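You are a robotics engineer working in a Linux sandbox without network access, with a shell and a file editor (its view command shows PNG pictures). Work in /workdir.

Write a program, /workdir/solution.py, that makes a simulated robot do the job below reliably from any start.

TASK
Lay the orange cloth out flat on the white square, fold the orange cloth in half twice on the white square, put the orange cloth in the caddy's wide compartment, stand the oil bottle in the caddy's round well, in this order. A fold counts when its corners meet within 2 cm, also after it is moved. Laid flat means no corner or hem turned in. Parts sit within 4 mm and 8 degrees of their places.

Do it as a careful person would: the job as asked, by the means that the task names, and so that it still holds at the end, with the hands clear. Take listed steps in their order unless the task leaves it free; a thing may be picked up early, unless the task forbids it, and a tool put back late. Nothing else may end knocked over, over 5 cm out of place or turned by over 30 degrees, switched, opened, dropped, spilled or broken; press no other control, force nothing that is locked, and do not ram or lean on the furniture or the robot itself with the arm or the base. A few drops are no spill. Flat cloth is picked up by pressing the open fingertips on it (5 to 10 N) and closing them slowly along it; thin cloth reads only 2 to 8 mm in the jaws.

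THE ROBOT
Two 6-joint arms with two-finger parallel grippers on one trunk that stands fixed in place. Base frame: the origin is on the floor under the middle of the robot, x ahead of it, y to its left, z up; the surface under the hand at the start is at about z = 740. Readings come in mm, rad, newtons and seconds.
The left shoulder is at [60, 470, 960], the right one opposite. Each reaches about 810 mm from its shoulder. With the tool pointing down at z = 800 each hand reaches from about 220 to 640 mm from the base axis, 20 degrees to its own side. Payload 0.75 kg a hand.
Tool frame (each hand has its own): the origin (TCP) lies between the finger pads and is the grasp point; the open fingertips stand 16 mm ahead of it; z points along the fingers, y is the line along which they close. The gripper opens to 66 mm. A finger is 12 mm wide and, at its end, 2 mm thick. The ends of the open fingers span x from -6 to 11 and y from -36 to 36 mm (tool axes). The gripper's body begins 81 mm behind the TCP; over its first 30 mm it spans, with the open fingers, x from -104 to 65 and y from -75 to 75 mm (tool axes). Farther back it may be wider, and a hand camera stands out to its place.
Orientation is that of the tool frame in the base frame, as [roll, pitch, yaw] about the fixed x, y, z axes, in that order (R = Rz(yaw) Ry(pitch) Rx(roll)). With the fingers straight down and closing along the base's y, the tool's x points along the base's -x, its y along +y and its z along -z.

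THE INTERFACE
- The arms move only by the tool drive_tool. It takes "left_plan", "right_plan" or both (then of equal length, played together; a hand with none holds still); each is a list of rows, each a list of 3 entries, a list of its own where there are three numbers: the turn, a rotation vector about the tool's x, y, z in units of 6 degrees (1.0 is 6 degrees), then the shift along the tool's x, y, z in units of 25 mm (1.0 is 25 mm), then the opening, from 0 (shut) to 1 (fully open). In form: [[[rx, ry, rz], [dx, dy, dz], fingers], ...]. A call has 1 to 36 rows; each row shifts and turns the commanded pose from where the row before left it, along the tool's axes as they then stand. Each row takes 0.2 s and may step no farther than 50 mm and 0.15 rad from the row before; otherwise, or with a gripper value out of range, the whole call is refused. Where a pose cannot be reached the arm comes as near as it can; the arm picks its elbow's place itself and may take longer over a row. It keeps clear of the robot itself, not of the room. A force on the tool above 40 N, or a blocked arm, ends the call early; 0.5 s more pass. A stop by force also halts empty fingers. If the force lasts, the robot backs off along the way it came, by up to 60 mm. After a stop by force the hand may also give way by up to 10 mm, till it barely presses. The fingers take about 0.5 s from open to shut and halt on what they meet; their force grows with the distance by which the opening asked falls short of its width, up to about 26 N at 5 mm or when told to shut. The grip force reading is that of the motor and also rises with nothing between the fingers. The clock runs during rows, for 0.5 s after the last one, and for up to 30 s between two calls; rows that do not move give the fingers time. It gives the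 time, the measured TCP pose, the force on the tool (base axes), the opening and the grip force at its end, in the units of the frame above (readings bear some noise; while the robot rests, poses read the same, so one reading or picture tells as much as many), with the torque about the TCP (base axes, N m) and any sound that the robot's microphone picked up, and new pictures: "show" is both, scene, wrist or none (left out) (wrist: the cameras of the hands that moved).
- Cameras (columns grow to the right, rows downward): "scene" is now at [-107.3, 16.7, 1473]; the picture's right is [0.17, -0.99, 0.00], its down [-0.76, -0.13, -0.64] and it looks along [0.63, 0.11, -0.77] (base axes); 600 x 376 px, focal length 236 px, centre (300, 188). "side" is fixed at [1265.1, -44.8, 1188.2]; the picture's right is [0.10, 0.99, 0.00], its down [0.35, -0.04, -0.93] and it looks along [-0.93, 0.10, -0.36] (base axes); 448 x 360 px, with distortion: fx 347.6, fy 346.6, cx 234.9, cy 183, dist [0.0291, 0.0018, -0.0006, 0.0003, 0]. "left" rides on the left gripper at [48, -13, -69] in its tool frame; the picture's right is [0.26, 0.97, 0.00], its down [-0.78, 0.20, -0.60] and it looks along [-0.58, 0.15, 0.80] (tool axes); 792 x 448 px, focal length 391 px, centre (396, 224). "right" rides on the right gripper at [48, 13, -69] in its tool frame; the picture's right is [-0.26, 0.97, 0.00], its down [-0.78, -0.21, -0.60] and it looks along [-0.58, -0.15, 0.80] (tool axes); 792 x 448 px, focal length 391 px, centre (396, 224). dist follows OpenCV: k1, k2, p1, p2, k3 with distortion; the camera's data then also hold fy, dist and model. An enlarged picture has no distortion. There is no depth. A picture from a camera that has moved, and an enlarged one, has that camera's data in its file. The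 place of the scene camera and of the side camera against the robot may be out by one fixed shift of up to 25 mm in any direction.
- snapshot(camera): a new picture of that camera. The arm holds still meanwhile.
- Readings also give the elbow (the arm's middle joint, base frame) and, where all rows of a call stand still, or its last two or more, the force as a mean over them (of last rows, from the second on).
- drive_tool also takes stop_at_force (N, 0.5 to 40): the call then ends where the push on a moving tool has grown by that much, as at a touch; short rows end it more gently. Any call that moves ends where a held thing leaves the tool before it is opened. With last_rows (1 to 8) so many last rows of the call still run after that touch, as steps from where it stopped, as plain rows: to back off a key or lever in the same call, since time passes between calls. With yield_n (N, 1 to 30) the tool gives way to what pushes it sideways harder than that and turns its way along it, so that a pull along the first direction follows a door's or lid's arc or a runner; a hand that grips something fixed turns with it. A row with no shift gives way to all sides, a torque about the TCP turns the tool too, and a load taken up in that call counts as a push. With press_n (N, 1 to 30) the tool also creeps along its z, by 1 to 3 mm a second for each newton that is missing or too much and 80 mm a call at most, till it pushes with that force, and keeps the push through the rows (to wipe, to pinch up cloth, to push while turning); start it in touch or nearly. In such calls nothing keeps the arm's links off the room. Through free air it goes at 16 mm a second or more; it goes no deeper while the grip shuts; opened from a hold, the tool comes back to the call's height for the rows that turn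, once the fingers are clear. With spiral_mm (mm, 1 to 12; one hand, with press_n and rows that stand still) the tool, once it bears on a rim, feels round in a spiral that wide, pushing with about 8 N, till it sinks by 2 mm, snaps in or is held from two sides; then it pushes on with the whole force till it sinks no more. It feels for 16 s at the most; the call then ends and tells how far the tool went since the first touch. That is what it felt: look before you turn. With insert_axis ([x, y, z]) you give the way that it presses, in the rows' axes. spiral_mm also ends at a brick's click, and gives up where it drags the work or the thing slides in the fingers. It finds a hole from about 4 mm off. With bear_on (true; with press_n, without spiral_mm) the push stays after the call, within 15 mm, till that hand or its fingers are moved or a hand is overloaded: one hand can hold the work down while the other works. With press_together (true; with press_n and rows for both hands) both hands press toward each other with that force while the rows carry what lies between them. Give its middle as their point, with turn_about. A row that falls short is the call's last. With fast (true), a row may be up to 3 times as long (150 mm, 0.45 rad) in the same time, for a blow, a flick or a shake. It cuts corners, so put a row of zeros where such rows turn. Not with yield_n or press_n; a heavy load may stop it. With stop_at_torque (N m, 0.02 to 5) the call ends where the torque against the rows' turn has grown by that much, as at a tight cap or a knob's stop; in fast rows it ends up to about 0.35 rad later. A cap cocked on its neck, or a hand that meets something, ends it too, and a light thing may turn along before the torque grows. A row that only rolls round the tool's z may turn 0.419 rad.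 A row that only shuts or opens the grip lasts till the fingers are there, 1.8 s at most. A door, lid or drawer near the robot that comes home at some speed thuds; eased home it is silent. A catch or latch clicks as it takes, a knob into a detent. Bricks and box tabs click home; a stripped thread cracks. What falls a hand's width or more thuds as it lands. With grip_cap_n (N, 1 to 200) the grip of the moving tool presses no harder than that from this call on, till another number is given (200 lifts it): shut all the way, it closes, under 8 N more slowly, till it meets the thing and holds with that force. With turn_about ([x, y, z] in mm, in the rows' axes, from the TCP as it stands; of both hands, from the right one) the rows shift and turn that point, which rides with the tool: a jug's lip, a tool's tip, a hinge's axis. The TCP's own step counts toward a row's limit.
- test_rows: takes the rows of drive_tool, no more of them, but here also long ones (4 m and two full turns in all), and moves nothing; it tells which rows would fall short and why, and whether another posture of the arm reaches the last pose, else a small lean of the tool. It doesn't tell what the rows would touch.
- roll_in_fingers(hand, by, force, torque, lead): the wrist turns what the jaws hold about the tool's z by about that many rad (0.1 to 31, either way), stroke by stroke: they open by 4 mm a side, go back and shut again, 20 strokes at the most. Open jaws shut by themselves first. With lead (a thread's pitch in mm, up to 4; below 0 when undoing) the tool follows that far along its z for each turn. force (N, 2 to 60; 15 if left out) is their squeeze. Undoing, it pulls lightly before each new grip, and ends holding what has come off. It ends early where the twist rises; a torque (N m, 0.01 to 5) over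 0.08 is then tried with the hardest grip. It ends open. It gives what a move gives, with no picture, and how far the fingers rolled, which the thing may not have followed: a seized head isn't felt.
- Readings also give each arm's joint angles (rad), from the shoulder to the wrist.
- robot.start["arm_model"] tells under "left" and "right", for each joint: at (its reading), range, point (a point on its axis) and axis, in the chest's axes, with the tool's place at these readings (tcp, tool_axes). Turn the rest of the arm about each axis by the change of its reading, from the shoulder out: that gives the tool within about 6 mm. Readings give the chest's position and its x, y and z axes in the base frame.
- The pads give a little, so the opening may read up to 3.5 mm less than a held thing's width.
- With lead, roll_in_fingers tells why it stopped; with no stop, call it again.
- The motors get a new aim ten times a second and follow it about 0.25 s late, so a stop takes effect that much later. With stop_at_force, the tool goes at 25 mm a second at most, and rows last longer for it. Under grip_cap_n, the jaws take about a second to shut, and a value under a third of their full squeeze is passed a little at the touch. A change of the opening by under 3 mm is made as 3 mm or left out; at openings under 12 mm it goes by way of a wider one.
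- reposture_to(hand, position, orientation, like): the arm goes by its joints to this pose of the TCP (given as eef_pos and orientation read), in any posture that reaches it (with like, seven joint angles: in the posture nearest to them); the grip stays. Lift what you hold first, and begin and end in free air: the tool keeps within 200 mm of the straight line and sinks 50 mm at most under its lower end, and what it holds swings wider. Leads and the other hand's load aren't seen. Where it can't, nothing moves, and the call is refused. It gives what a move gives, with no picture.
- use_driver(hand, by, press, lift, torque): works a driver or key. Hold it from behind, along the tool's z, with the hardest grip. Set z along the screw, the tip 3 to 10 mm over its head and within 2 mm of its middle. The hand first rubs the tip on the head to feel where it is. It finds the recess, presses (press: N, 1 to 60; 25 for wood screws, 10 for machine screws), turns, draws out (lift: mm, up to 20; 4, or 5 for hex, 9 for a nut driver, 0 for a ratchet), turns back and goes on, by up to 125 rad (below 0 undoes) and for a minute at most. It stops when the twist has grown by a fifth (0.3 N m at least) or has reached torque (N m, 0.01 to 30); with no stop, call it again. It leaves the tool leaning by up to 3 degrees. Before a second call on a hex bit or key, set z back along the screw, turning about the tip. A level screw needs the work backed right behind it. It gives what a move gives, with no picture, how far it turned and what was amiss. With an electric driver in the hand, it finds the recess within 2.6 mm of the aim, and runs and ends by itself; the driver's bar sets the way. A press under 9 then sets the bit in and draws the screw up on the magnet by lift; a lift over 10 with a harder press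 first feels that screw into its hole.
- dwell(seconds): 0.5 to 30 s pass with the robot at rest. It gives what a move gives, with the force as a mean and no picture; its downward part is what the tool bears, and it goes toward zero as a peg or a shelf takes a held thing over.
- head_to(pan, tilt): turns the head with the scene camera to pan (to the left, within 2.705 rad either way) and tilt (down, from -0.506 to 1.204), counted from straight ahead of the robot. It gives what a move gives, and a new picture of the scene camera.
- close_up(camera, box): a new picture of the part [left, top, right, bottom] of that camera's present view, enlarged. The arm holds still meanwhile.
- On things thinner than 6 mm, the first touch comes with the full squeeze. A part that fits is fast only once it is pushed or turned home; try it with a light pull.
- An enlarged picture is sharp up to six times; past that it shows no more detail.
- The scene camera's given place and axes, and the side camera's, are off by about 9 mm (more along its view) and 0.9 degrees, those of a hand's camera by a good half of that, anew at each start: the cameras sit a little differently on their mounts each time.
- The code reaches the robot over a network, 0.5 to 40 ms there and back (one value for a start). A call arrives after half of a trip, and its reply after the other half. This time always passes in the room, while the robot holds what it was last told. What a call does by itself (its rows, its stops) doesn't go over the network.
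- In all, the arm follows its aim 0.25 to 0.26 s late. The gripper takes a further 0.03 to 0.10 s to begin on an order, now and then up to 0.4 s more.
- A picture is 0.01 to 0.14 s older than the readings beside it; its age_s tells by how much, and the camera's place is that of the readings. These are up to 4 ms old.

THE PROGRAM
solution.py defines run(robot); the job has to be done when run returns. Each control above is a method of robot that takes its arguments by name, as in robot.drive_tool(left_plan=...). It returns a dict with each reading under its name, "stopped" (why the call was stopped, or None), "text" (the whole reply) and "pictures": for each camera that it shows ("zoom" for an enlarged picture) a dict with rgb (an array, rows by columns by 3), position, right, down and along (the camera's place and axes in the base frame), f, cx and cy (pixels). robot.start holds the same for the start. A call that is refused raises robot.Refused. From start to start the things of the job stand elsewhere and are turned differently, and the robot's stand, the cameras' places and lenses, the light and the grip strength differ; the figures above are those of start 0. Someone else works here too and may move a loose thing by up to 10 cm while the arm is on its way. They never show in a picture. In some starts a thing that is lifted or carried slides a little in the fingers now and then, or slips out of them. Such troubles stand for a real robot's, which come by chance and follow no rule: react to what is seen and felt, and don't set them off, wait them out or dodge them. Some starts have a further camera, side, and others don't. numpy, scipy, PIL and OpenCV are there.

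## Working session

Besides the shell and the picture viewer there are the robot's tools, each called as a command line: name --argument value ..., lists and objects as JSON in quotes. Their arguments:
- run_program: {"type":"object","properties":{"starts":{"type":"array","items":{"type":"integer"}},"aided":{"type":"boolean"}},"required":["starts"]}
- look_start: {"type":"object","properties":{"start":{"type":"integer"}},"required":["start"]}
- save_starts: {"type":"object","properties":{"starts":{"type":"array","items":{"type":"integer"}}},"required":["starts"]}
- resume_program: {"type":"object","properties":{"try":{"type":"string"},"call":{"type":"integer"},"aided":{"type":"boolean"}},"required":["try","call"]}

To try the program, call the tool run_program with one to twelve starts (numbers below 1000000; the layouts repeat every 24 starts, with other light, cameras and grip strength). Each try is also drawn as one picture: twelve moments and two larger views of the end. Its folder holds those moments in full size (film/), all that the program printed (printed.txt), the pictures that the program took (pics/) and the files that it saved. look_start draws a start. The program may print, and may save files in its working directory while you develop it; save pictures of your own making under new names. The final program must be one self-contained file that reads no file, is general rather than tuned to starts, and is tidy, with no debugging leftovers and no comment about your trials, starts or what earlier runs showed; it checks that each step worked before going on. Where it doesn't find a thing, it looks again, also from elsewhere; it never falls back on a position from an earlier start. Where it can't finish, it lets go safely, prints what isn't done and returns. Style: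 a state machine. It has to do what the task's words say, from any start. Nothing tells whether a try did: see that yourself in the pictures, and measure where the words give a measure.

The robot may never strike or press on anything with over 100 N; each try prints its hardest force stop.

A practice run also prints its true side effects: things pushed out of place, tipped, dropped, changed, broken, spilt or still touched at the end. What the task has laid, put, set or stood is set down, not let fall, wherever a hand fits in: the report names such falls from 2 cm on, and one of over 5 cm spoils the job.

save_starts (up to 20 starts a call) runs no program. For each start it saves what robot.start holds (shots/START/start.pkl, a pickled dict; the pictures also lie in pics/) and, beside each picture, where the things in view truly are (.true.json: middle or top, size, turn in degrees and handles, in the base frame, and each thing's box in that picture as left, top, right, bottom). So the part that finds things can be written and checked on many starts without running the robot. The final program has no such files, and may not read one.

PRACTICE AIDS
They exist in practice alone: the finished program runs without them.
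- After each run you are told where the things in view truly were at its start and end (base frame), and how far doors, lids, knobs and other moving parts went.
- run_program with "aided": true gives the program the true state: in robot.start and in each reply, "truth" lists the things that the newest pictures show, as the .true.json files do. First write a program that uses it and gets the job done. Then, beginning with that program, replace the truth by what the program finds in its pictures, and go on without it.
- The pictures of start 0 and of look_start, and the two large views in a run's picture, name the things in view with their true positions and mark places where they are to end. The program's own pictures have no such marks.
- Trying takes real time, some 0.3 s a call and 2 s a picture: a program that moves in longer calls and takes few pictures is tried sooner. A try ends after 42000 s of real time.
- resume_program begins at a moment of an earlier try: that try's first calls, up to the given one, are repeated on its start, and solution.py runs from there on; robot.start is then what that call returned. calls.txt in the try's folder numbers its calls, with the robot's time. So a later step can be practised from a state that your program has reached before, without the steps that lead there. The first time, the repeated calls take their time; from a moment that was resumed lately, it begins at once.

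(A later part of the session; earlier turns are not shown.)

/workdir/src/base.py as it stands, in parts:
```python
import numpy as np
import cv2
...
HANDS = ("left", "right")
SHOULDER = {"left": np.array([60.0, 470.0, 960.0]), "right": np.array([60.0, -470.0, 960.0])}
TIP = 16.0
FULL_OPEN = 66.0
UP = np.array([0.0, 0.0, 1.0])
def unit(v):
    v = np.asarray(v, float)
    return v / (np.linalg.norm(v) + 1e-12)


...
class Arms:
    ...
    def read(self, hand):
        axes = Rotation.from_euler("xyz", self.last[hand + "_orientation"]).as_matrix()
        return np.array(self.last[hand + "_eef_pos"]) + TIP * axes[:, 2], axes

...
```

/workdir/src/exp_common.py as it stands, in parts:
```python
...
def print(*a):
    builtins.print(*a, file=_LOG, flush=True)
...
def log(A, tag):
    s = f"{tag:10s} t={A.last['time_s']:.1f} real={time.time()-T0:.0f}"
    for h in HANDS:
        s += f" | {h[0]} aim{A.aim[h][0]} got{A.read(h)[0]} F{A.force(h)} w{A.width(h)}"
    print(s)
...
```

View /workdir/pics/m.png

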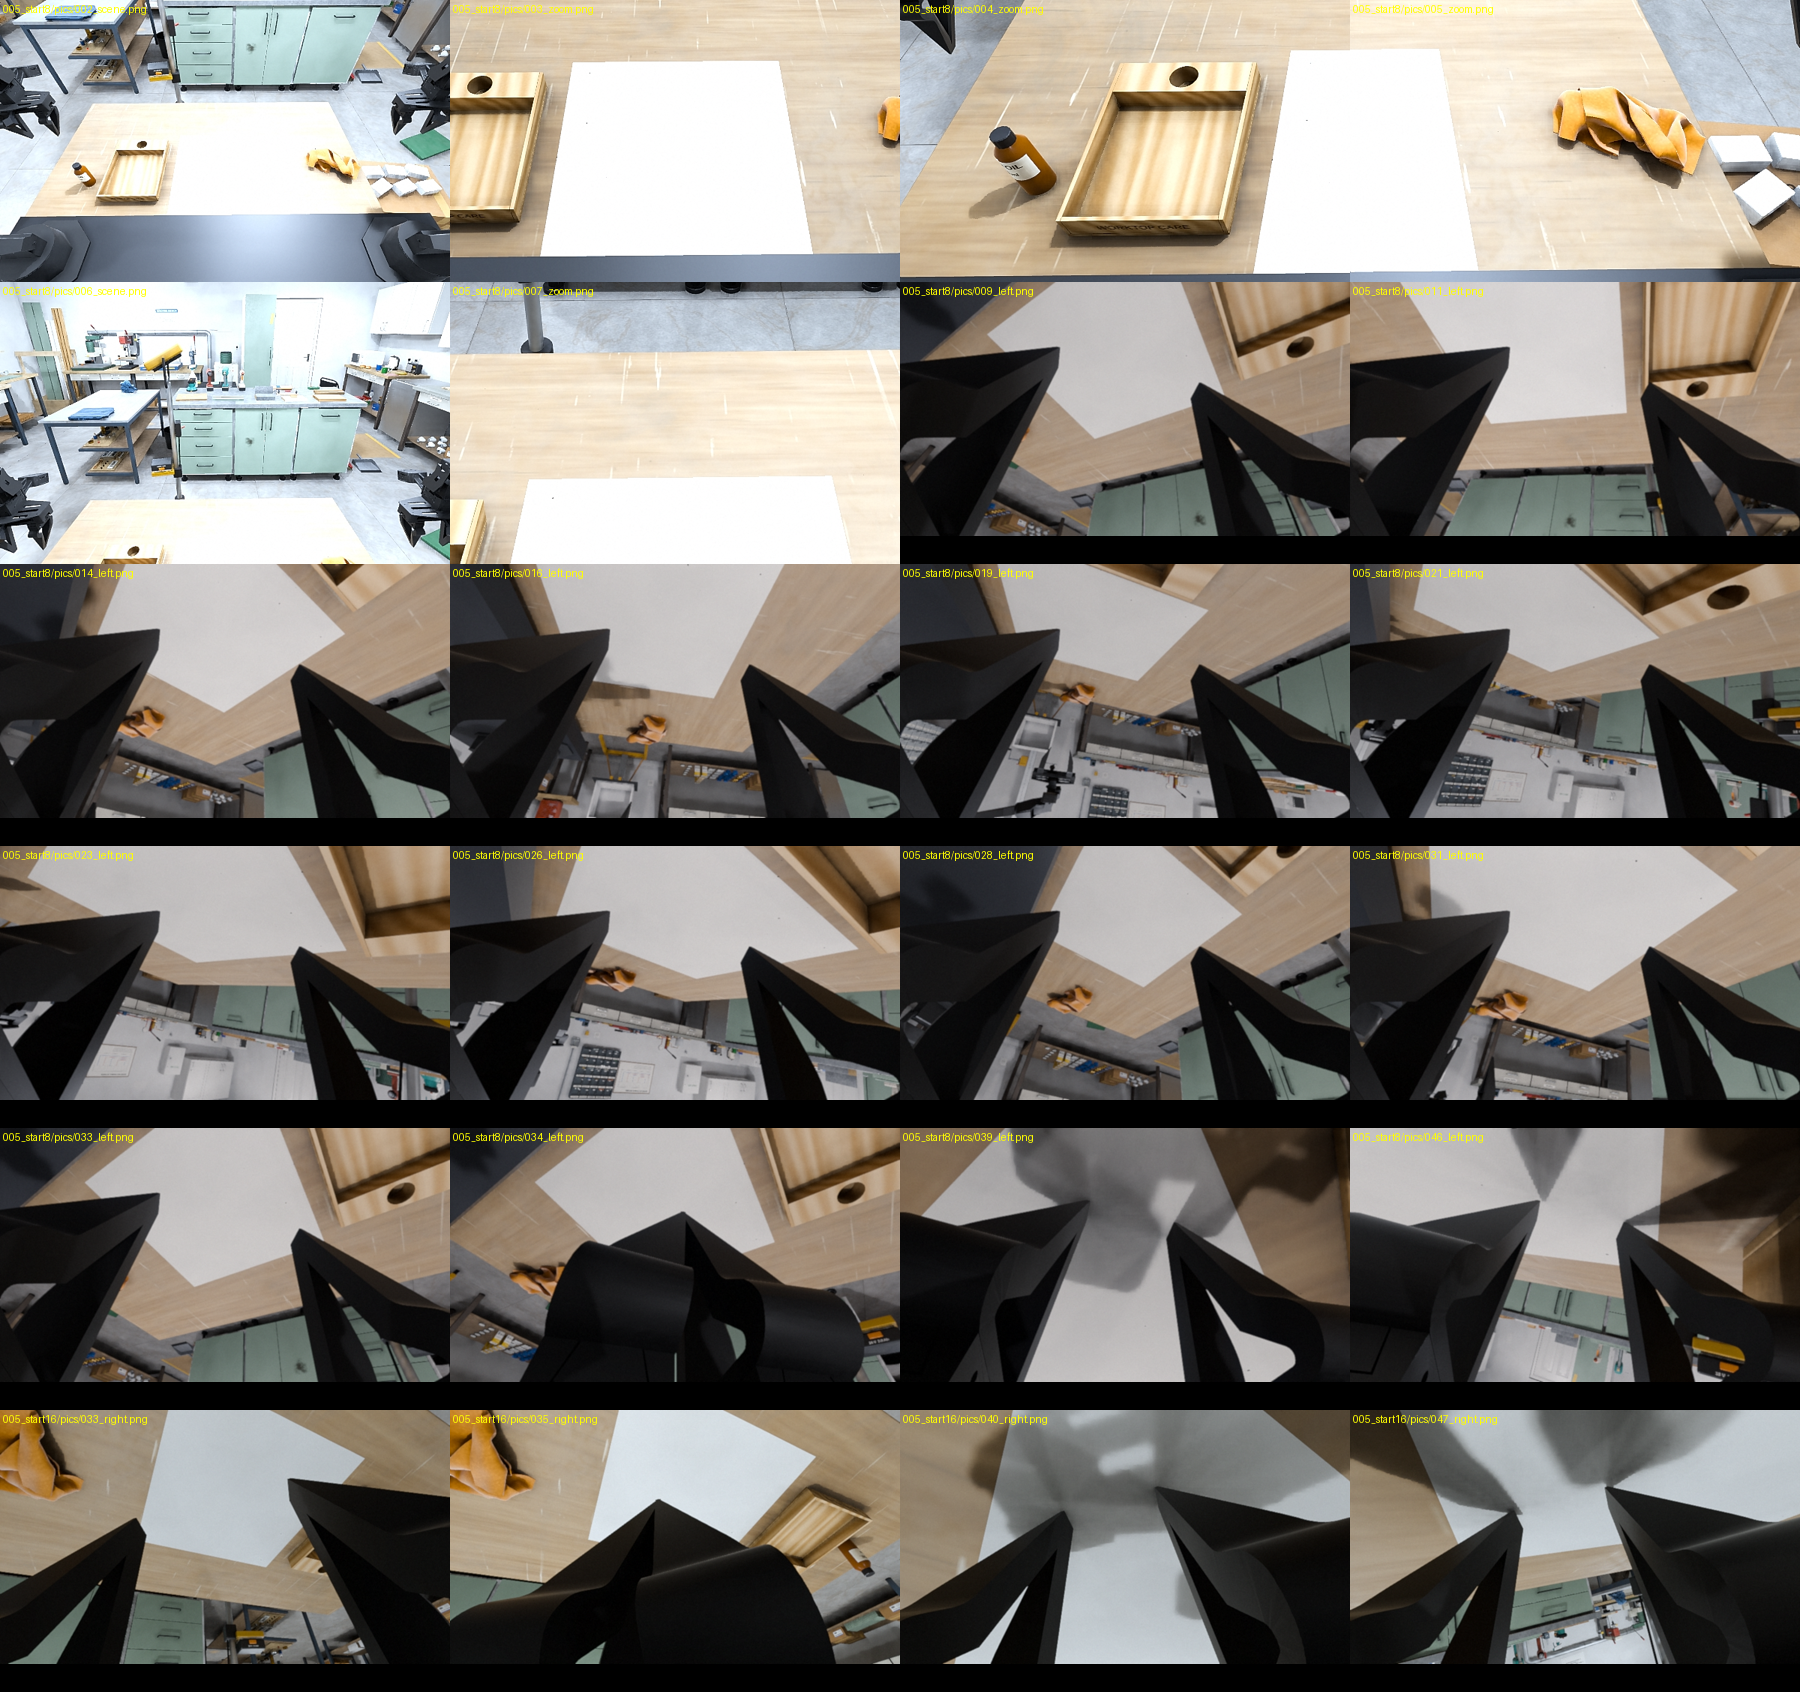

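```bash
cd /workdir
cat > src/vision.py <<'E'


class View:
    """A picture with the place and axes of its camera."""

    def __init__(self, picture):
        self.rgb = np.asarray(picture["rgb"], np.float32)
        self.position = np.array(picture["position"], float)
        u, _, vt = np.linalg.svd(np.column_stack([picture[k] for k in ("right", "down", "along")]))
        self.axes = u @ vt
        self.f = float(picture["f"])
        self.centre = np.array([picture["cx"], picture["cy"]], float) - 0.5
        self.size = np.array(self.rgb.shape[1::-1])

    def moved(self, shift, turn):
        other = copy.copy(self)
        other.position = self.position + shift
        other.axes = Rotation.from_rotvec(turn).as_matrix() @ self.axes
        return other

    def project(self, points):
        local = (np.asarray(points, float) - self.position) @ self.axes
        return self.centre + self.f * local[..., :2] / np.maximum(local[..., 2:], 1.0)

    def rays(self, pixels):
        flat = (np.asarray(pixels, float) - self.centre) / self.f
        return np.concatenate([flat, np.ones_like(flat[..., :1])], -1) @ self.axes.T

    def on_plane(self, pixels, z):
        rays = self.rays(pixels)
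        return self.position[:2] + rays[..., :2] * (z - self.position[2]) / np.minimum(rays[..., 2:], -1e-3)

    def inside(self, pixels, margin=0):
        return np.all((pixels >= margin) & (pixels <= self.size - 1 - margin), -1)

    def region(self, corners):
        """The pixels that a flat convex outline covers."""
        corners = np.asarray(corners, float)
        rim = np.concatenate([np.linspace(a, b, 20) for a, b in zip(corners, np.roll(corners, -1, 0))])
        rim = rim[(rim - self.position) @ self.axes[:, 2] > 20]
        mask = np.zeros(self.rgb.shape[:2], np.uint8)
        if len(rim) > 2:
            cv2.fillConvexPoly(mask, cv2.convexHull(np.round(self.project(rim)).astype(np.int32)), 1)
        return mask > 0


def sample(image, pixels):
    pixels = np.asarray(pixels, float)
    return ndimage.map_coordinates(image, [pixels[..., 1], pixels[..., 0]], order=1, mode="nearest")


def warmth(rgb):
    return (rgb[..., 0] - rgb[..., 2]) / (rgb[..., 0] + rgb[..., 2] + 6.0)


def turned(points, angle):
    c, s = np.cos(angle), np.sin(angle)
    return np.asarray(points, float) @ np.array([[c, s], [-s, c]])


def rectangle(middle, size, yaw=0.0):
    return middle[:2] + turned(np.array([[-0.5, -0.5], [0.5, -0.5], [0.5, 0.5], [-0.5, 0.5]]) * size, yaw)


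def raised(points, z):
    points = np.asarray(points, float)
    return np.concatenate([points, np.full_like(points[..., :1], z)], -1)


def square_rim(view, middle, z):
    """Pixels on the border between the white square and the wood."""
    rgb = cv2.GaussianBlur(view.rgb, (0, 0), 1.0)
    warm, blue = warmth(rgb), rgb[..., 2]
    core = view.region(raised(rectangle(middle, SQUARE - 120), z))
    if core.sum() < 200:
        return np.zeros((0, 2))
    level = np.percentile(blue[core], 85)
    white = np.median(warm[core & (blue > 0.8 * level)])
    around = view.region(raised(rectangle(middle, SQUARE + 250), z)) & (warm > white + 0.05) & (blue > 0.3 * level)
    if around.sum() < 200:
        return np.zeros((0, 2))
    wood = np.median(warm[around])
    pale = (warm < (white + wood) / 2) & (blue > 0.45 * level)
    labels, count = ndimage.label(cv2.morphologyEx(pale.astype(np.uint8), cv2.MORPH_OPEN, np.ones((5, 5))))
    mask = labels == 1 + np.argmax(np.bincount(labels[core], minlength=count + 2)[1:])
    outlines, _ = cv2.findContours(mask.astype(np.uint8), cv2.RETR_EXTERNAL, cv2.CHAIN_APPROX_NONE)
    if not outlines:
        return np.zeros((0, 2))
    pixels = max(outlines, key=len)[::4, 0].astype(float)
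    pixels = pixels[view.inside(pixels, 8)]
    soft = cv2.GaussianBlur(mask.astype(np.float32), (0, 0), 3.0)
    outward = -np.stack([sample(np.gradient(soft, axis=a), pixels) for a in (1, 0)], -1)
    outward /= np.linalg.norm(outward, axis=1, keepdims=True) + 1e-9
    steps = np.linspace(-4, 4, 33)
    profile = sample(blue, pixels[:, None] + steps[:, None] * outward[:, None])
    share = (profile - profile[:, -1:]) / np.maximum(profile[:, :1] - profile[:, -1:], 1.0)
    edge = pixels + outward * (np.clip(share, 0, 1).mean(1, keepdims=True) - 0.5) * 8.25
    beyond = sample(warm, pixels + 6 * outward)
    good = (np.abs(beyond - wood) < 0.6 * (wood - white)) & (profile[:, -1] > 0.3 * profile[:, 0])
    return edge[good & (profile[:, -1] < 0.92 * profile[:, 0])]


def rim_misfit(view, pixels, middle, yaw, z):
    """How many pixels each rim point lies off the nearest side of the square."""
    local = turned(view.on_plane(pixels, z) - middle[:2], -yaw)
    side = np.argmax(np.stack([-local[:, 1], local[:, 0], local[:, 1], -local[:, 0]]), 0)
    corners = raised(rectangle(middle, SQUARE, yaw), z) - view.position
    normals = np.cross(corners, np.roll(corners, -1, 0))
    normals /= np.linalg.norm((normals @ view.axes)[:, :2], axis=1, keepdims=True)
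    return view.f * np.sum(view.rays(pixels) * normals[side], 1)
E
sed -i 's/^import numpy as np/import copy\nimport numpy as np/; s/^TIP = 16.0/TIP = 16.0\nSQUARE = 380.0/' src/base.py
cat > an1.py <<'E'
import pickle,sys
exec(open('src/base.py').read()+open('src/vision.py').read())
np.set_printoptions(precision=1,suppress=True,linewidth=200)
for s in (0,10):
    D=pickle.load(open(f'runs/005_start{s}/data.pkl','rb'));S=D['S']
    for h in HANDS:
        for r in D['views']:
            v=View(r['pictures'][h]);px=square_rim(v,S,740)
            f=lambda x:np.r_[rim_misfit(v.moved(x[:3],x[3:]),px,S,0,740.3),x[:3]/30,x[3:]/.2]
            x=np.zeros(6)
            for sc in (20,3,.5): o=optimize.least_squares(f,x,loss='cauchy',f_scale=sc,x_scale=[1,1,1,.002,.002,.002]);x=o.x
            R=Rotation.from_euler('xyz',r[h+'_orientation']).as_matrix();tip=np.array(r[h+'_eef_pos'])+16*R[:,2]
            dt=x[:3]+Rotation.from_rotvec(x[3:]).apply(tip-v.position)-(tip-v.position)
            sd=np.sqrt(np.diag(np.linalg.inv(o.jac.T@o.jac)))*.3
            print(s,h[0],len(px),'res %.2f'%np.median(abs(o.fun)),'tip',tip,'dtip',dt,'tool',R.T@dt,'rot(tool)',np.degrees(R.T@x[3:]),'sd %.1f'%sd[:3].max(),np.array(r[h+'_joint angles'])[[0,1,3,4,5,6]])
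E
python3 an1.py
```

```text
0 l 154 res 0.06 tip [ 257.1  223.5 1068.1] dtip [-1.3  2.   1.2] tool [ 2.   0.7 -1.6] rot(tool) [ 0.3 -0.3 -3.9] sd 0.4 [ 0.9 -0.3  1.8 -0.   1.4  0.2]
0 l 136 res 0.09 tip [ 259.1  222.9 1068.1] dtip [-4.6  2.   0.5] tool [ 4.9  0.3 -1.4] rot(tool) [ 0.2 -0.4 -3.9] sd 2.2 [ 1.  -0.3  1.8 -0.1  1.5  0.6]
0 l 146 res 0.06 tip [ 370.   276.9 1040.3] dtip [-0.5  1.1  1.8] tool [ 0.8 -0.1 -2. ] rot(tool) [ 0.2 -0.6 -3.9] sd 0.7 [ 0.5 -0.1  1.7  0.1  1.4 -0.8]
0 l 121 res 0.06 tip [ 490.8  297.6 1018.9] dtip [1.1 0.4 2.1] tool [-0.   1.  -2.2] rot(tool) [ 0.1 -0.6 -3.8] sd 1.3 [ 0.3  0.3  1.2  0.3  1.6 -1.5]
0 l 168 res 0.08 tip [452.4 437.9 993.1] dtip [1.1 3.  1.6] tool [ 1.7  1.1 -2.9] rot(tool) [-0.2 -0.8 -3.6] sd 0.6 [-0.2  0.2  1.6  0.5  1.5 -1.8]
0 l 143 res 0.08 tip [319.4 400.2 938.6] dtip [1.5 4.1 1.5] tool [ 1.3  3.3 -2.9] rot(tool) [ 0.1 -0.9 -3.9] sd 0.5 [-0.2 -0.4  2.5  0.8  1.  -1.7]
0 l 166 res 0.08 tip [300.9 239.6 868.3] dtip [0.4 2.3 1.1] tool [ 0.4  1.9 -1.7] rot(tool) [ 0.2 -0.6 -4.1] sd 0.2 [ 0.7 -0.2  2.6  1.5  0.1 -1.6]
0 l 172 res 0.09 tip [293.1 255.  869.7] dtip [1.2 2.1 0.9] tool [ 0.5  2.  -1.6] rot(tool) [-0.  -0.8 -4. ] sd 0.3 [ 0.5 -0.2  2.6  1.3  0.4 -1.8]
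0 l 138 res 0.05 tip [ 261.2  312.  1140.5] dtip [-0.7  1.6  1. ] tool [ 1.5  0.  -1.4] rot(tool) [ 0.3 -0.6 -3.7] sd 0.7 [ 0.6 -0.4  1.7  0.1  1.7 -0.5]
0 l 152 res 0.06 tip [415.8 255.9 940.9] dtip [0.4 1.5 1.7] tool [ 0.8  0.7 -2.1] rot(tool) [ 0.1 -0.6 -3.9] sd 0.6 [ 0.4  0.1  1.8  0.3  1.  -1.1]
0 l 154 res 0.06 tip [ 262.2  220.2 1065.4] dtip [-1.3  1.9  1.4] tool [ 1.9  0.6 -1.7] rot(tool) [ 0.3 -0.3 -3.9] sd 0.4 [ 0.9 -0.2  1.8 -0.   1.4  0.2]
0 r 152 res 0.06 tip [ 258.9 -102.8 1070.5] dtip [-6.3 10.2 -2.5] tool [-1.2 11.9  2.8] rot(tool) [-0.6 -2.5 -1.6] sd 0.4 [ 1.1  0.1  1.4 -0.1  1.5  0.4]
0 r 111 res 0.09 tip [ 259.4 -102.5 1071.1] dtip [-0.8 11.4 -2.3] tool [-2.7 10.9  2.9] rot(tool) [-1.7 -1.9 -1.5] sd 7.7 [ 1.1  0.1  1.4 -0.1  1.5  0.8]
0 r 131 res 0.05 tip [ 369.  -159.3 1041.6] dtip [-3.8  6.  -3.6] tool [-3.5  5.7  4.4] rot(tool) [ 1.8 -1.6 -1.7] sd 1.5 [ 0.7  0.1  1.4  0.1  1.4 -0.5]
0 r 136 res 0.09 tip [ 491.8 -178.6 1023.1] dtip [-2.3  2.7 -5.5] tool [-1.5  1.8  6.1] rot(tool) [ 2.3  0.4 -1.5] sd 1.0 [ 0.5  0.5  0.9  0.2  1.6 -1.2]
0 r 186 res 0.07 tip [ 451.8 -318.4  996. ] dtip [-2.3 -0.4 -6.2] tool [3.5 2.2 5.2] rot(tool) [ 2.1  1.3 -1.8] sd 0.6 [ 0.1  0.2  1.6  0.5  1.3 -1.6]
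0 r 150 res 0.08 tip [ 291.1 -248.6  940.7] dtip [-1.1  4.1 -1. ] tool [-1.8  3.   2.6] rot(tool) [ 1.6 -1.3 -2.5] sd 0.3 [ 0.6 -0.4  2.5  0.6  0.6 -0.9]
0 r 173 res 0.08 tip [ 262.3 -152.8  872.3] dtip [-17.2  12.2  -3.7] tool [ 4.3 21.   1.2] rot(tool) [-2.9 -0.2 -2.4] sd 0.3 [ 1.1 -0.1  2.5 -1.3  0.2  1.5]
0 r 162 res 0.07 tip [ 261.5 -150.9  868.4] dtip [-15.3  12.1   1.2] tool [-2.3 19.4  0.2] rot(tool) [-2.7 -0.9 -2.5] sd 0.3 [ 1.  -0.   2.5 -1.1  0.   1.1]
0 r 123 res 0.09 tip [ 260.8 -193.8 1141.6] dtip [-4.6  7.5 -2.9] tool [-4.   7.3  3.9] rot(tool) [ 1.1 -2.2 -1.5] sd 0.8 [ 0.9 -0.2  1.4  0.1  1.7 -0.2]
0 r 150 res 0.07 tip [ 412.7 -138.7  939.6] dtip [-2.7  4.6 -4. ] tool [-2.6  3.5  5.1] rot(tool) [ 2.1 -0.9 -2.1] sd 0.6 [ 0.7  0.3  1.6  0.3  1.1 -0.8]
0 r 156 res 0.07 tip [ 259.8 -103.9 1067.9] dtip [-6.3 10.2 -2.7] tool [-1.3 11.9  2.9] rot(tool) [-0.5 -2.5 -1.6] sd 0.4 [ 1.1  0.1  1.4 -0.1  1.5  0.4]
10 l 180 res 0.07 tip [ 407.3  173.6 1063.6] dtip [-5.4  2.3 -3.6] tool [ 6.2 -1.8  2.6] rot(tool) [ 0.7  0.3 -4.3] sd 0.4 [ 0.7  0.2  1.2 -0.   1.5  0. ]
10 l 144 res 0.08 tip [ 407.5  173.2 1063.6] dtip [-5.7  0.9 -3.7] tool [ 6.3 -1.2  2.5] rot(tool) [ 0.6  0.4 -4.3] sd 1.1 [ 0.8  0.2  1.2 -0.1  1.5  0.4]
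10 l 165 res 0.06 tip [ 520.1  227.3 1034.9] dtip [-5.7  3.9 -4.3] tool [ 6.3 -3.9  3.3] rot(tool) [ 0.5  0.  -4.2] sd 0.7 [ 0.4  0.5  0.9  0.1  1.6 -0.8]
10 l 256 res 0.06 tip [570.2 269.  981.8] dtip [-2.4  4.9 -4. ] tool [ 5.2 -3.2  2.9] rot(tool) [ 0.5 -0.  -4.2] sd 0.3 [ 0.3  0.7  0.7  0.2  1.7 -1.4]
10 l 187 res 0.11 tip [599.5 391.5 998. ] dtip [-4.8  3.8 -5.8] tool [ 6.2 -4.8  3.3] rot(tool) [ 0.3  0.1 -4. ] sd 0.6 [-0.   0.7  0.7  0.5  1.7 -1.5]
10 l 162 res 0.12 tip [410.4 341.5 933.9] dtip [-3.5  0.9 -5.1] tool [ 5.  -2.7  2.8] rot(tool) [ 0.5 -0.  -4.3] sd 0.5 [ 0.1 -0.1  2.2  0.7  0.8 -1.4]
10 l 187 res 0.08 tip [389.6 223.3 871.9] dtip [-2.8 -2.6 -5.2] tool [ 3.5 -3.9  3.8] rot(tool) [ 0.8 -0.2 -4.5] sd 0.3 [ 0.6  0.   2.4  1.3  0.1 -1.4]
10 l 190 res 0.08 tip [384.9 226.3 866.8] dtip [-2.8 -1.1 -5.5] tool [ 3.7 -3.   4. ] rot(tool) [ 0.6 -0.3 -4.4] sd 0.3 [ 0.4  0.1  2.3  1.2  0.4 -1.7]
10 l 154 res 0.07 tip [ 385.6  263.4 1134.6] dtip [-5.1  3.8 -5.6] tool [ 6.8 -2.8  4.2] rot(tool) [ 0.5  0.  -4.2] sd 0.8 [ 0.5 -0.   1.3  0.1  1.7 -0.6]
10 l 182 res 0.07 tip [563.6 210.6 933.6] dtip [-4.6  3.6 -4.2] tool [ 5.4 -3.8  2.7] rot(tool) [ 0.4  0.  -4.2] sd 0.5 [ 0.4  0.7  1.   0.3  1.3 -1.1]
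10 l 183 res 0.06 tip [ 408.3  169.4 1052.7] dtip [-5.4  2.5 -3.4] tool [ 6.2 -1.6  2.4] rot(tool) [ 0.7  0.3 -4.3] sd 0.4 [ 0.7  0.2  1.2 -0.   1.5  0. ]
10 r 164 res 0.08 tip [ 407.3 -152.1 1072.2] dtip [ 6.3  5.3 -8.4] tool [-6.5  0.   9.8] rot(tool) [-3.5 -0.2  6.4] sd 0.4 [ 0.7  0.3  1.2 -0.   1.5  0.1]
10 r 135 res 0.08 tip [ 408.1 -152.2 1071.5] dtip [ 6.8  2.2 -9.6] tool [-5.1 -0.2 10.8] rot(tool) [-3.3  1.2  6.3] sd 3.1 [ 0.8  0.3  1.1 -0.1  1.6  0.4]
10 r 142 res 0.05 tip [ 521.3 -207.3 1039.5] dtip [ 5.4  7.9 -5.7] tool [-7.9 -2.3  7.5] rot(tool) [-2.3 -2.7  6.1] sd 0.7 [ 0.5  0.5  0.8  0.1  1.6 -0.7]
10 r 193 res 0.06 tip [ 565.9 -251.1  985.9] dtip [ 2.8  9.4 -3.3] tool [-7.7 -4.3  5.4] rot(tool) [-0.1 -3.6  5.9] sd 0.4 [ 0.3  0.7  0.6  0.3  1.7 -1.4]
10 r 144 res 0.07 tip [ 601.3 -371.7  997.9] dtip [4.9 9.3 2.8] tool [-9.5 -4.8  2.2] rot(tool) [ 0.7 -3.8  5.8] sd 0.7 [-0.   0.7  0.7  0.5  1.7 -1.5]
10 r 142 res 0.08 tip [ 411.4 -318.8  937.4] dtip [14.7  4.4  1.7] tool [-10.  -10.6   5.2] rot(tool) [ 0.5 -2.6  8.8] sd 0.5 [ 0.1 -0.1  2.2  0.8  0.8 -1.4]
10 r 154 res 0.09 tip [ 390.6 -198.5  875.6] dtip [17.8 -6.1 -2.9] tool [ -4.3 -16.9   7.6] rot(tool) [ 1.1 -0.3  9.6] sd 1.1 [ 0.6  0.1  2.3  1.2  0.1 -1.3]
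10 r 160 res 0.06 tip [ 385.3 -201.5  871.3] dtip [16.3 -0.4 -1.3] tool [ -4.6 -14.6   5.6] rot(tool) [ 1.4 -1.2  9.5] sd 0.4 [ 0.5  0.1  2.3  1.2  0.4 -1.7]
10 r 143 res 0.08 tip [ 387.  -245.5 1141. ] dtip [ 4.9  9.9 -6.8] tool [-9.1  0.4  9.3] rot(tool) [-2.8 -2.1  5.9] sd 0.7 [ 0.5  0.   1.2  0.1  1.7 -0.5]
10 r 155 res 0.06 tip [ 563.4 -187.7  940.9] dtip [ 6.1  8.1 -2.2] tool [-7.8 -4.5  5. ] rot(tool) [-1.2 -3.2  7.1] sd 0.5 [ 0.4  0.7  0.9  0.3  1.4 -1. ]
10 r 169 res 0.07 tip [ 408.3 -151.1 1059.9] dtip [ 5.7  5.4 -8.6] tool [-6.2  0.5  9.8] rot(tool) [-3.5 -0.2  6.4] sd 0.4 [ 0.7  0.3  1.2 -0.   1.5  0. ]
```

```bash
cd /workdir && cat > an2.py <<'E'
import pickle,sys
exec(open('src/base.py').read()+open('src/vision.py').read())
np.set_printoptions(precision=1,suppress=True,linewidth=200)
def joints(hand,tip,axes):
    sh=SHOULDER[hand];w=tip-216*axes[:,2];d=w-sh;L=np.linalg.norm(d)
    n=unit(np.cross(UP,d));a=(305.9**2-300**2+L*L)/(2*L)
    el=sh+a*unit(d)+np.sqrt(max(305.9**2-a*a,0))*np.cross(unit(d),n)
    fo=unit(w-el);p=unit(np.cross(fo,axes[:,2]));p=p*np.sign(p@n)
    return np.array([sh,sh,el,w,w,w]),np.array([UP,n,n,fo,p,axes[:,2]])
def fk(m,q):
    T=np.eye(3);t=np.zeros(3);P=[];Ax=[]
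    for i in range(7):
        if i==2: continue
        a=unit(m['axis'][i]);p=np.array(m['point'][i]);P.append(T@p+t+[0,0,960]);Ax.append(T@a)
        r=Rotation.from_rotvec(a*(q[i]-m['at'][i])).as_matrix();t=t+T@(p-r@p);T=T@r
    return np.array(P),np.array(Ax)
def tips(views):
    g=np.max([v.rgb.mean(2) for v in views],0)
    out=[]
    dark=g<0.5*np.percentile(g[60:200,250:550],60)
    lab,n=ndimage.label(cv2.morphologyEx(dark.astype(np.uint8),cv2.MORPH_OPEN,np.ones((3,3))))
    for cols,dr in ((slice(100,300),(0.5,-1)),(slice(500,700),(-.5,-1))):
        k=1+np.argmax(np.bincount(lab[200:,cols].ravel())[1:]);p=np.argwhere(lab==k)[:,::-1];s=p@unit(dr)
        out.append(p[s>s.max()-1.5].mean(0))
    return np.array(out)
if __name__=='__main__':
  for s in (0,3,8,10,16,22):
    D=pickle.load(open(f'runs/005_start{s}/data.pkl','rb'));S=D['S']
    for h in HANDS:
        obs=[]
        for r in D['views']+[t[0] for t in D['touch']]:
            v=View(r['pictures'][h]);R=Rotation.from_euler('xyz',r[h+'_orientation']).as_matrix();tip=np.array(r[h+'_eef_pos'])+16*R[:,2]
            P,Ax=fk(D['model'][h],r[h+'_joint angles'])
            obs.append((v,square_rim(v,S,740),tip,R,P,Ax))
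        def err(x,o):
            v,px,tip,R,P,Ax=o
            q=x[:6].copy();c=tip-130*R[:,2]
            for k,j in enumerate((1,2,4)): q[j]+=x[12+k]*np.cross(c-P[j],-UP)@Ax[j]/400
            rot=Rotation.identity();t=np.zeros(3)
            for j in range(6):
                r=Rotation.from_rotvec(Ax[j]*q[j]);t=t+rot.apply(P[j]-r.apply(P[j]));rot=rot*r
            return rot,t
        def cam(x,o):
            v,px,tip,R,P,Ax=o;rot,t=err(x,o)
            return v.moved(rot.apply(v.position+R@x[6:9])+t-v.position,(rot*Rotation.from_rotvec(R@x[9:12])).as_rotvec())
        for sag in (1e-5,.01):
            sig=np.array([.01,.01,.01,.06,.06,.06,4,4,4,.01,.01,.01,sag,sag,sag])
            f=lambda x:np.concatenate([rim_misfit(cam(x,o),o[1],S,0,740.3) for o in obs[:11]]+[x/sig])
            x=np.zeros(15)
            for sc in (20,1): o=optimize.least_squares(f,x,loss='soft_l1',f_scale=sc,x_scale=sig);x=o.x
            print(s,h[0],'res %.2f'%np.median(abs(o.fun)),'q',np.degrees(x[:6]),'mount',x[6:9],np.degrees(x[9:12]),'sag',np.degrees(x[12:]))
        T=tips([o[0] for o in obs[:11]]);o=obs[0];v=o[0].moved(o[3]@x[6:9],o[3]@x[9:12])
        rays=v.rays(T)@o[3];c=(v.position-o[2])@o[3]
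        print('     tips',(c+rays*(-c[2]/rays[:,2:]))[:,:2].ravel(),'touch z',[round(float((err(x,o)[0].apply(o[2])+err(x,o)[1])[2]),1) for o in obs[11:]],'roll',[round(float(np.degrees(err(x,o)[0].apply(o[3][:,1])[2])),1) for o in obs[11:]])
E
python3 an2.py
```

```text
0 l res 0.16 q [-0.2  0.1 -0.2  0.4  0.2  2.9] mount [ 2.1  1.  -1.5] [ 0.  -0.4 -0.7] sag [0. 0. 0.]
0 l res 0.16 q [-0.1  0.2 -0.4  0.3  0.2  2.9] mount [ 2.1  1.2 -1.9] [ 0.  -0.4 -0.8] sag [0.  0.3 0.6]
     tips [  8.3 -34.    8.   33.3] touch z [740.6, 746.4] roll [0.1, -2.4]
0 r res 0.62 q [ 0.7 -0.1 -0.2 -0.9 -2.1 -1. ] mount [5.4 7.2 5.2] [-0.2  0.1 -0.1] sag [ 0.  0. -0.]
0 r res 0.49 q [ 0.7 -1.2  0.3 -0.9 -2.4 -0.3] mount [4.1 4.6 4.8] [-0.3  0.3 -0.8] sag [ 0.7  0.  -1.2]
     tips [  9.1 -28.   10.1  38.1] touch z [743.9, 747.6] roll [-0.7, -0.7]
3 l res 0.35 q [-1.9 -0.5 -0.1  6.1 -1.   0.7] mount [ 9.6  4.5 -9.7] [-0.1 -0.3 -0.7] sag [ 0.  0. -0.]
3 l res 0.25 q [-1.7 -0.6 -0.3  6.1 -1.2  0.6] mount [  7.7   4.  -14.2] [-0.3 -0.1 -0.9] sag [0.4 0.4 0.2]
     tips [  9.7 -34.7  10.4  35.2] touch z [741.0, 745.5] roll [-4.3, -4.8]
3 r res 0.27 q [ 0.8  0.5 -0.3 -2.3  0.4  3.1] mount [-0.1 -4.2 -2.6] [-0.2  0.8  0.2] sag [-0. -0.  0.]
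3 r res 0.18 q [ 0.7  0.   0.3 -2.3  0.4  3. ] mount [-0.3 -3.5  0.6] [-0.2  0.9  0.2] sag [ 0.  -0.4  0.8]
     tips [  5.7 -32.3   6.4  33.1] touch z [742.9, 746.4] roll [-2.0, 0.1]
8 l res 0.36 q [-1.2 -0.1  0.5  3.  -1.8  1.7] mount [ 3.8 -7.5 -8.5] [-0.6 -0.1 -0.4] sag [0. 0. 0.]
8 l res 0.35 q [-1.  -0.5  0.7  3.  -1.9  2. ] mount [ 3.5 -6.4 -8.9] [-0.5 -0.  -0.2] sag [ 0.4 -0.1  0. ]
     tips [  8.  -36.9   7.2  31.5] touch z [741.2, 743.4] roll [-2.0, -3.1]
8 r res 0.17 q [ 1.4  0.4 -0.4 -3.6 -0.7  2.1] mount [-0.1  0.2 -2.2] [0.4 0.3 0.2] sag [-0. -0.  0.]
8 r res 0.17 q [ 1.4  0.2 -0.1 -3.6 -0.7  2.1] mount [-0.5  0.4 -1.4] [0.4 0.3 0.2] sag [ 0.  -0.1  0.8]
     tips [  7.8 -31.1   8.4  35.1] touch z [741.8, 746.5] roll [-2.5, -0.9]
10 l res 0.35 q [ 0.1  0.2 -0.5  0.1  0.4  1.9] mount [ 5.4 -3.3  2.6] [ 0.4  0.2 -2.4] sag [0. 0. 0.]
10 l res 0.34 q [ 0.1  0.3 -1.   0.1  0.4  2.8] mount [ 5.7 -2.6  2.2] [ 0.4  0.2 -1.7] sag [-0.1  0.8 -0.3]
     tips [  7.7 -33.4   9.4  33.8] touch z [739.9, 746.2] roll [0.9, -1.0]
10 r res 0.25 q [-1.4 -0.2  0.5  3.7 -0.6  5.2] mount [-5.9 -2.6  8.7] [-0.1 -0.1 -0.3] sag [ 0. -0.  0.]
10 r res 0.23 q [-1.4 -0.4  1.1  3.7 -0.6  4.9] mount [-6.  -2.4  9.5] [-0.1 -0.   0. ] sag [ 0.1 -0.8  0.8]
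     tips [  8.6 -33.9   9.2  33.8] touch z [740.3, 746.7] roll [3.3, 6.7]
16 l res 0.29 q [-1.9  0.4 -0.4  4.9  1.6 -0.6] mount [-4.5 -1.3  4.8] [-0.  -0.5  0.1] sag [-0. -0. -0.]
16 l res 0.26 q [-1.9  0.6 -0.6  4.9  1.6 -0.8] mount [-4.1 -1.3  5. ] [ 0.  -0.5  0. ] sag [-0.2  0.1 -0.9]
     tips [  6.5 -30.8   5.8  37.8] touch z [738.5, 744.2] roll [-3.3, -3.7]
16 r res 0.25 q [-0.2  0.1 -0.4  0.9  0.2  1.9] mount [1.3 3.  2.2] [-1.3 -0.1  0.4] sag [ 0.  0. -0.]
16 r res 0.20 q [-0.2  0.1 -0.4  0.9  0.2  1.9] mount [0.9 2.8 1.1] [-1.3 -0.1  0.3] sag [ 0.1 -0.  -0.8]
     tips [  9.  -33.1   9.1  34.1] touch z [740.0, 746.6] roll [1.0, 2.6]
22 l res 0.19 q [-0.7  0.   0.   1.6  0.7  1.4] mount [-8.1  2.   5.9] [-0.2 -0.3  0.1] sag [-0.  0.  0.]
22 l res 0.14 q [-0.8  0.4 -0.6  1.6  0.7  1.3] mount [-7.8  2.2  5.3] [-0.1 -0.4  0.1] sag [-0.2  0.6  0.2]
     tips [  7.3 -32.3   7.5  35.1] touch z [739.0, 745.1] roll [-0.8, -2.1]
22 r res 0.70 q [ 0.4 -0.3 -0.3  0.2  1.   0.8] mount [1.3 4.  3.5] [0.6 0.7 0.3] sag [ 0.  0. -0.]
22 r res 0.62 q [ 0.4  0.9 -2.8  0.2  1.   1.3] mount [ 2.1  2.2 -0.7] [ 0.5  0.5 -0.2] sag [-0.3  2.6  1.3]
     tips [  8.8 -36.3   8.9  32.3] touch z [738.7, 745.2] roll [-0.1, 1.2]
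```

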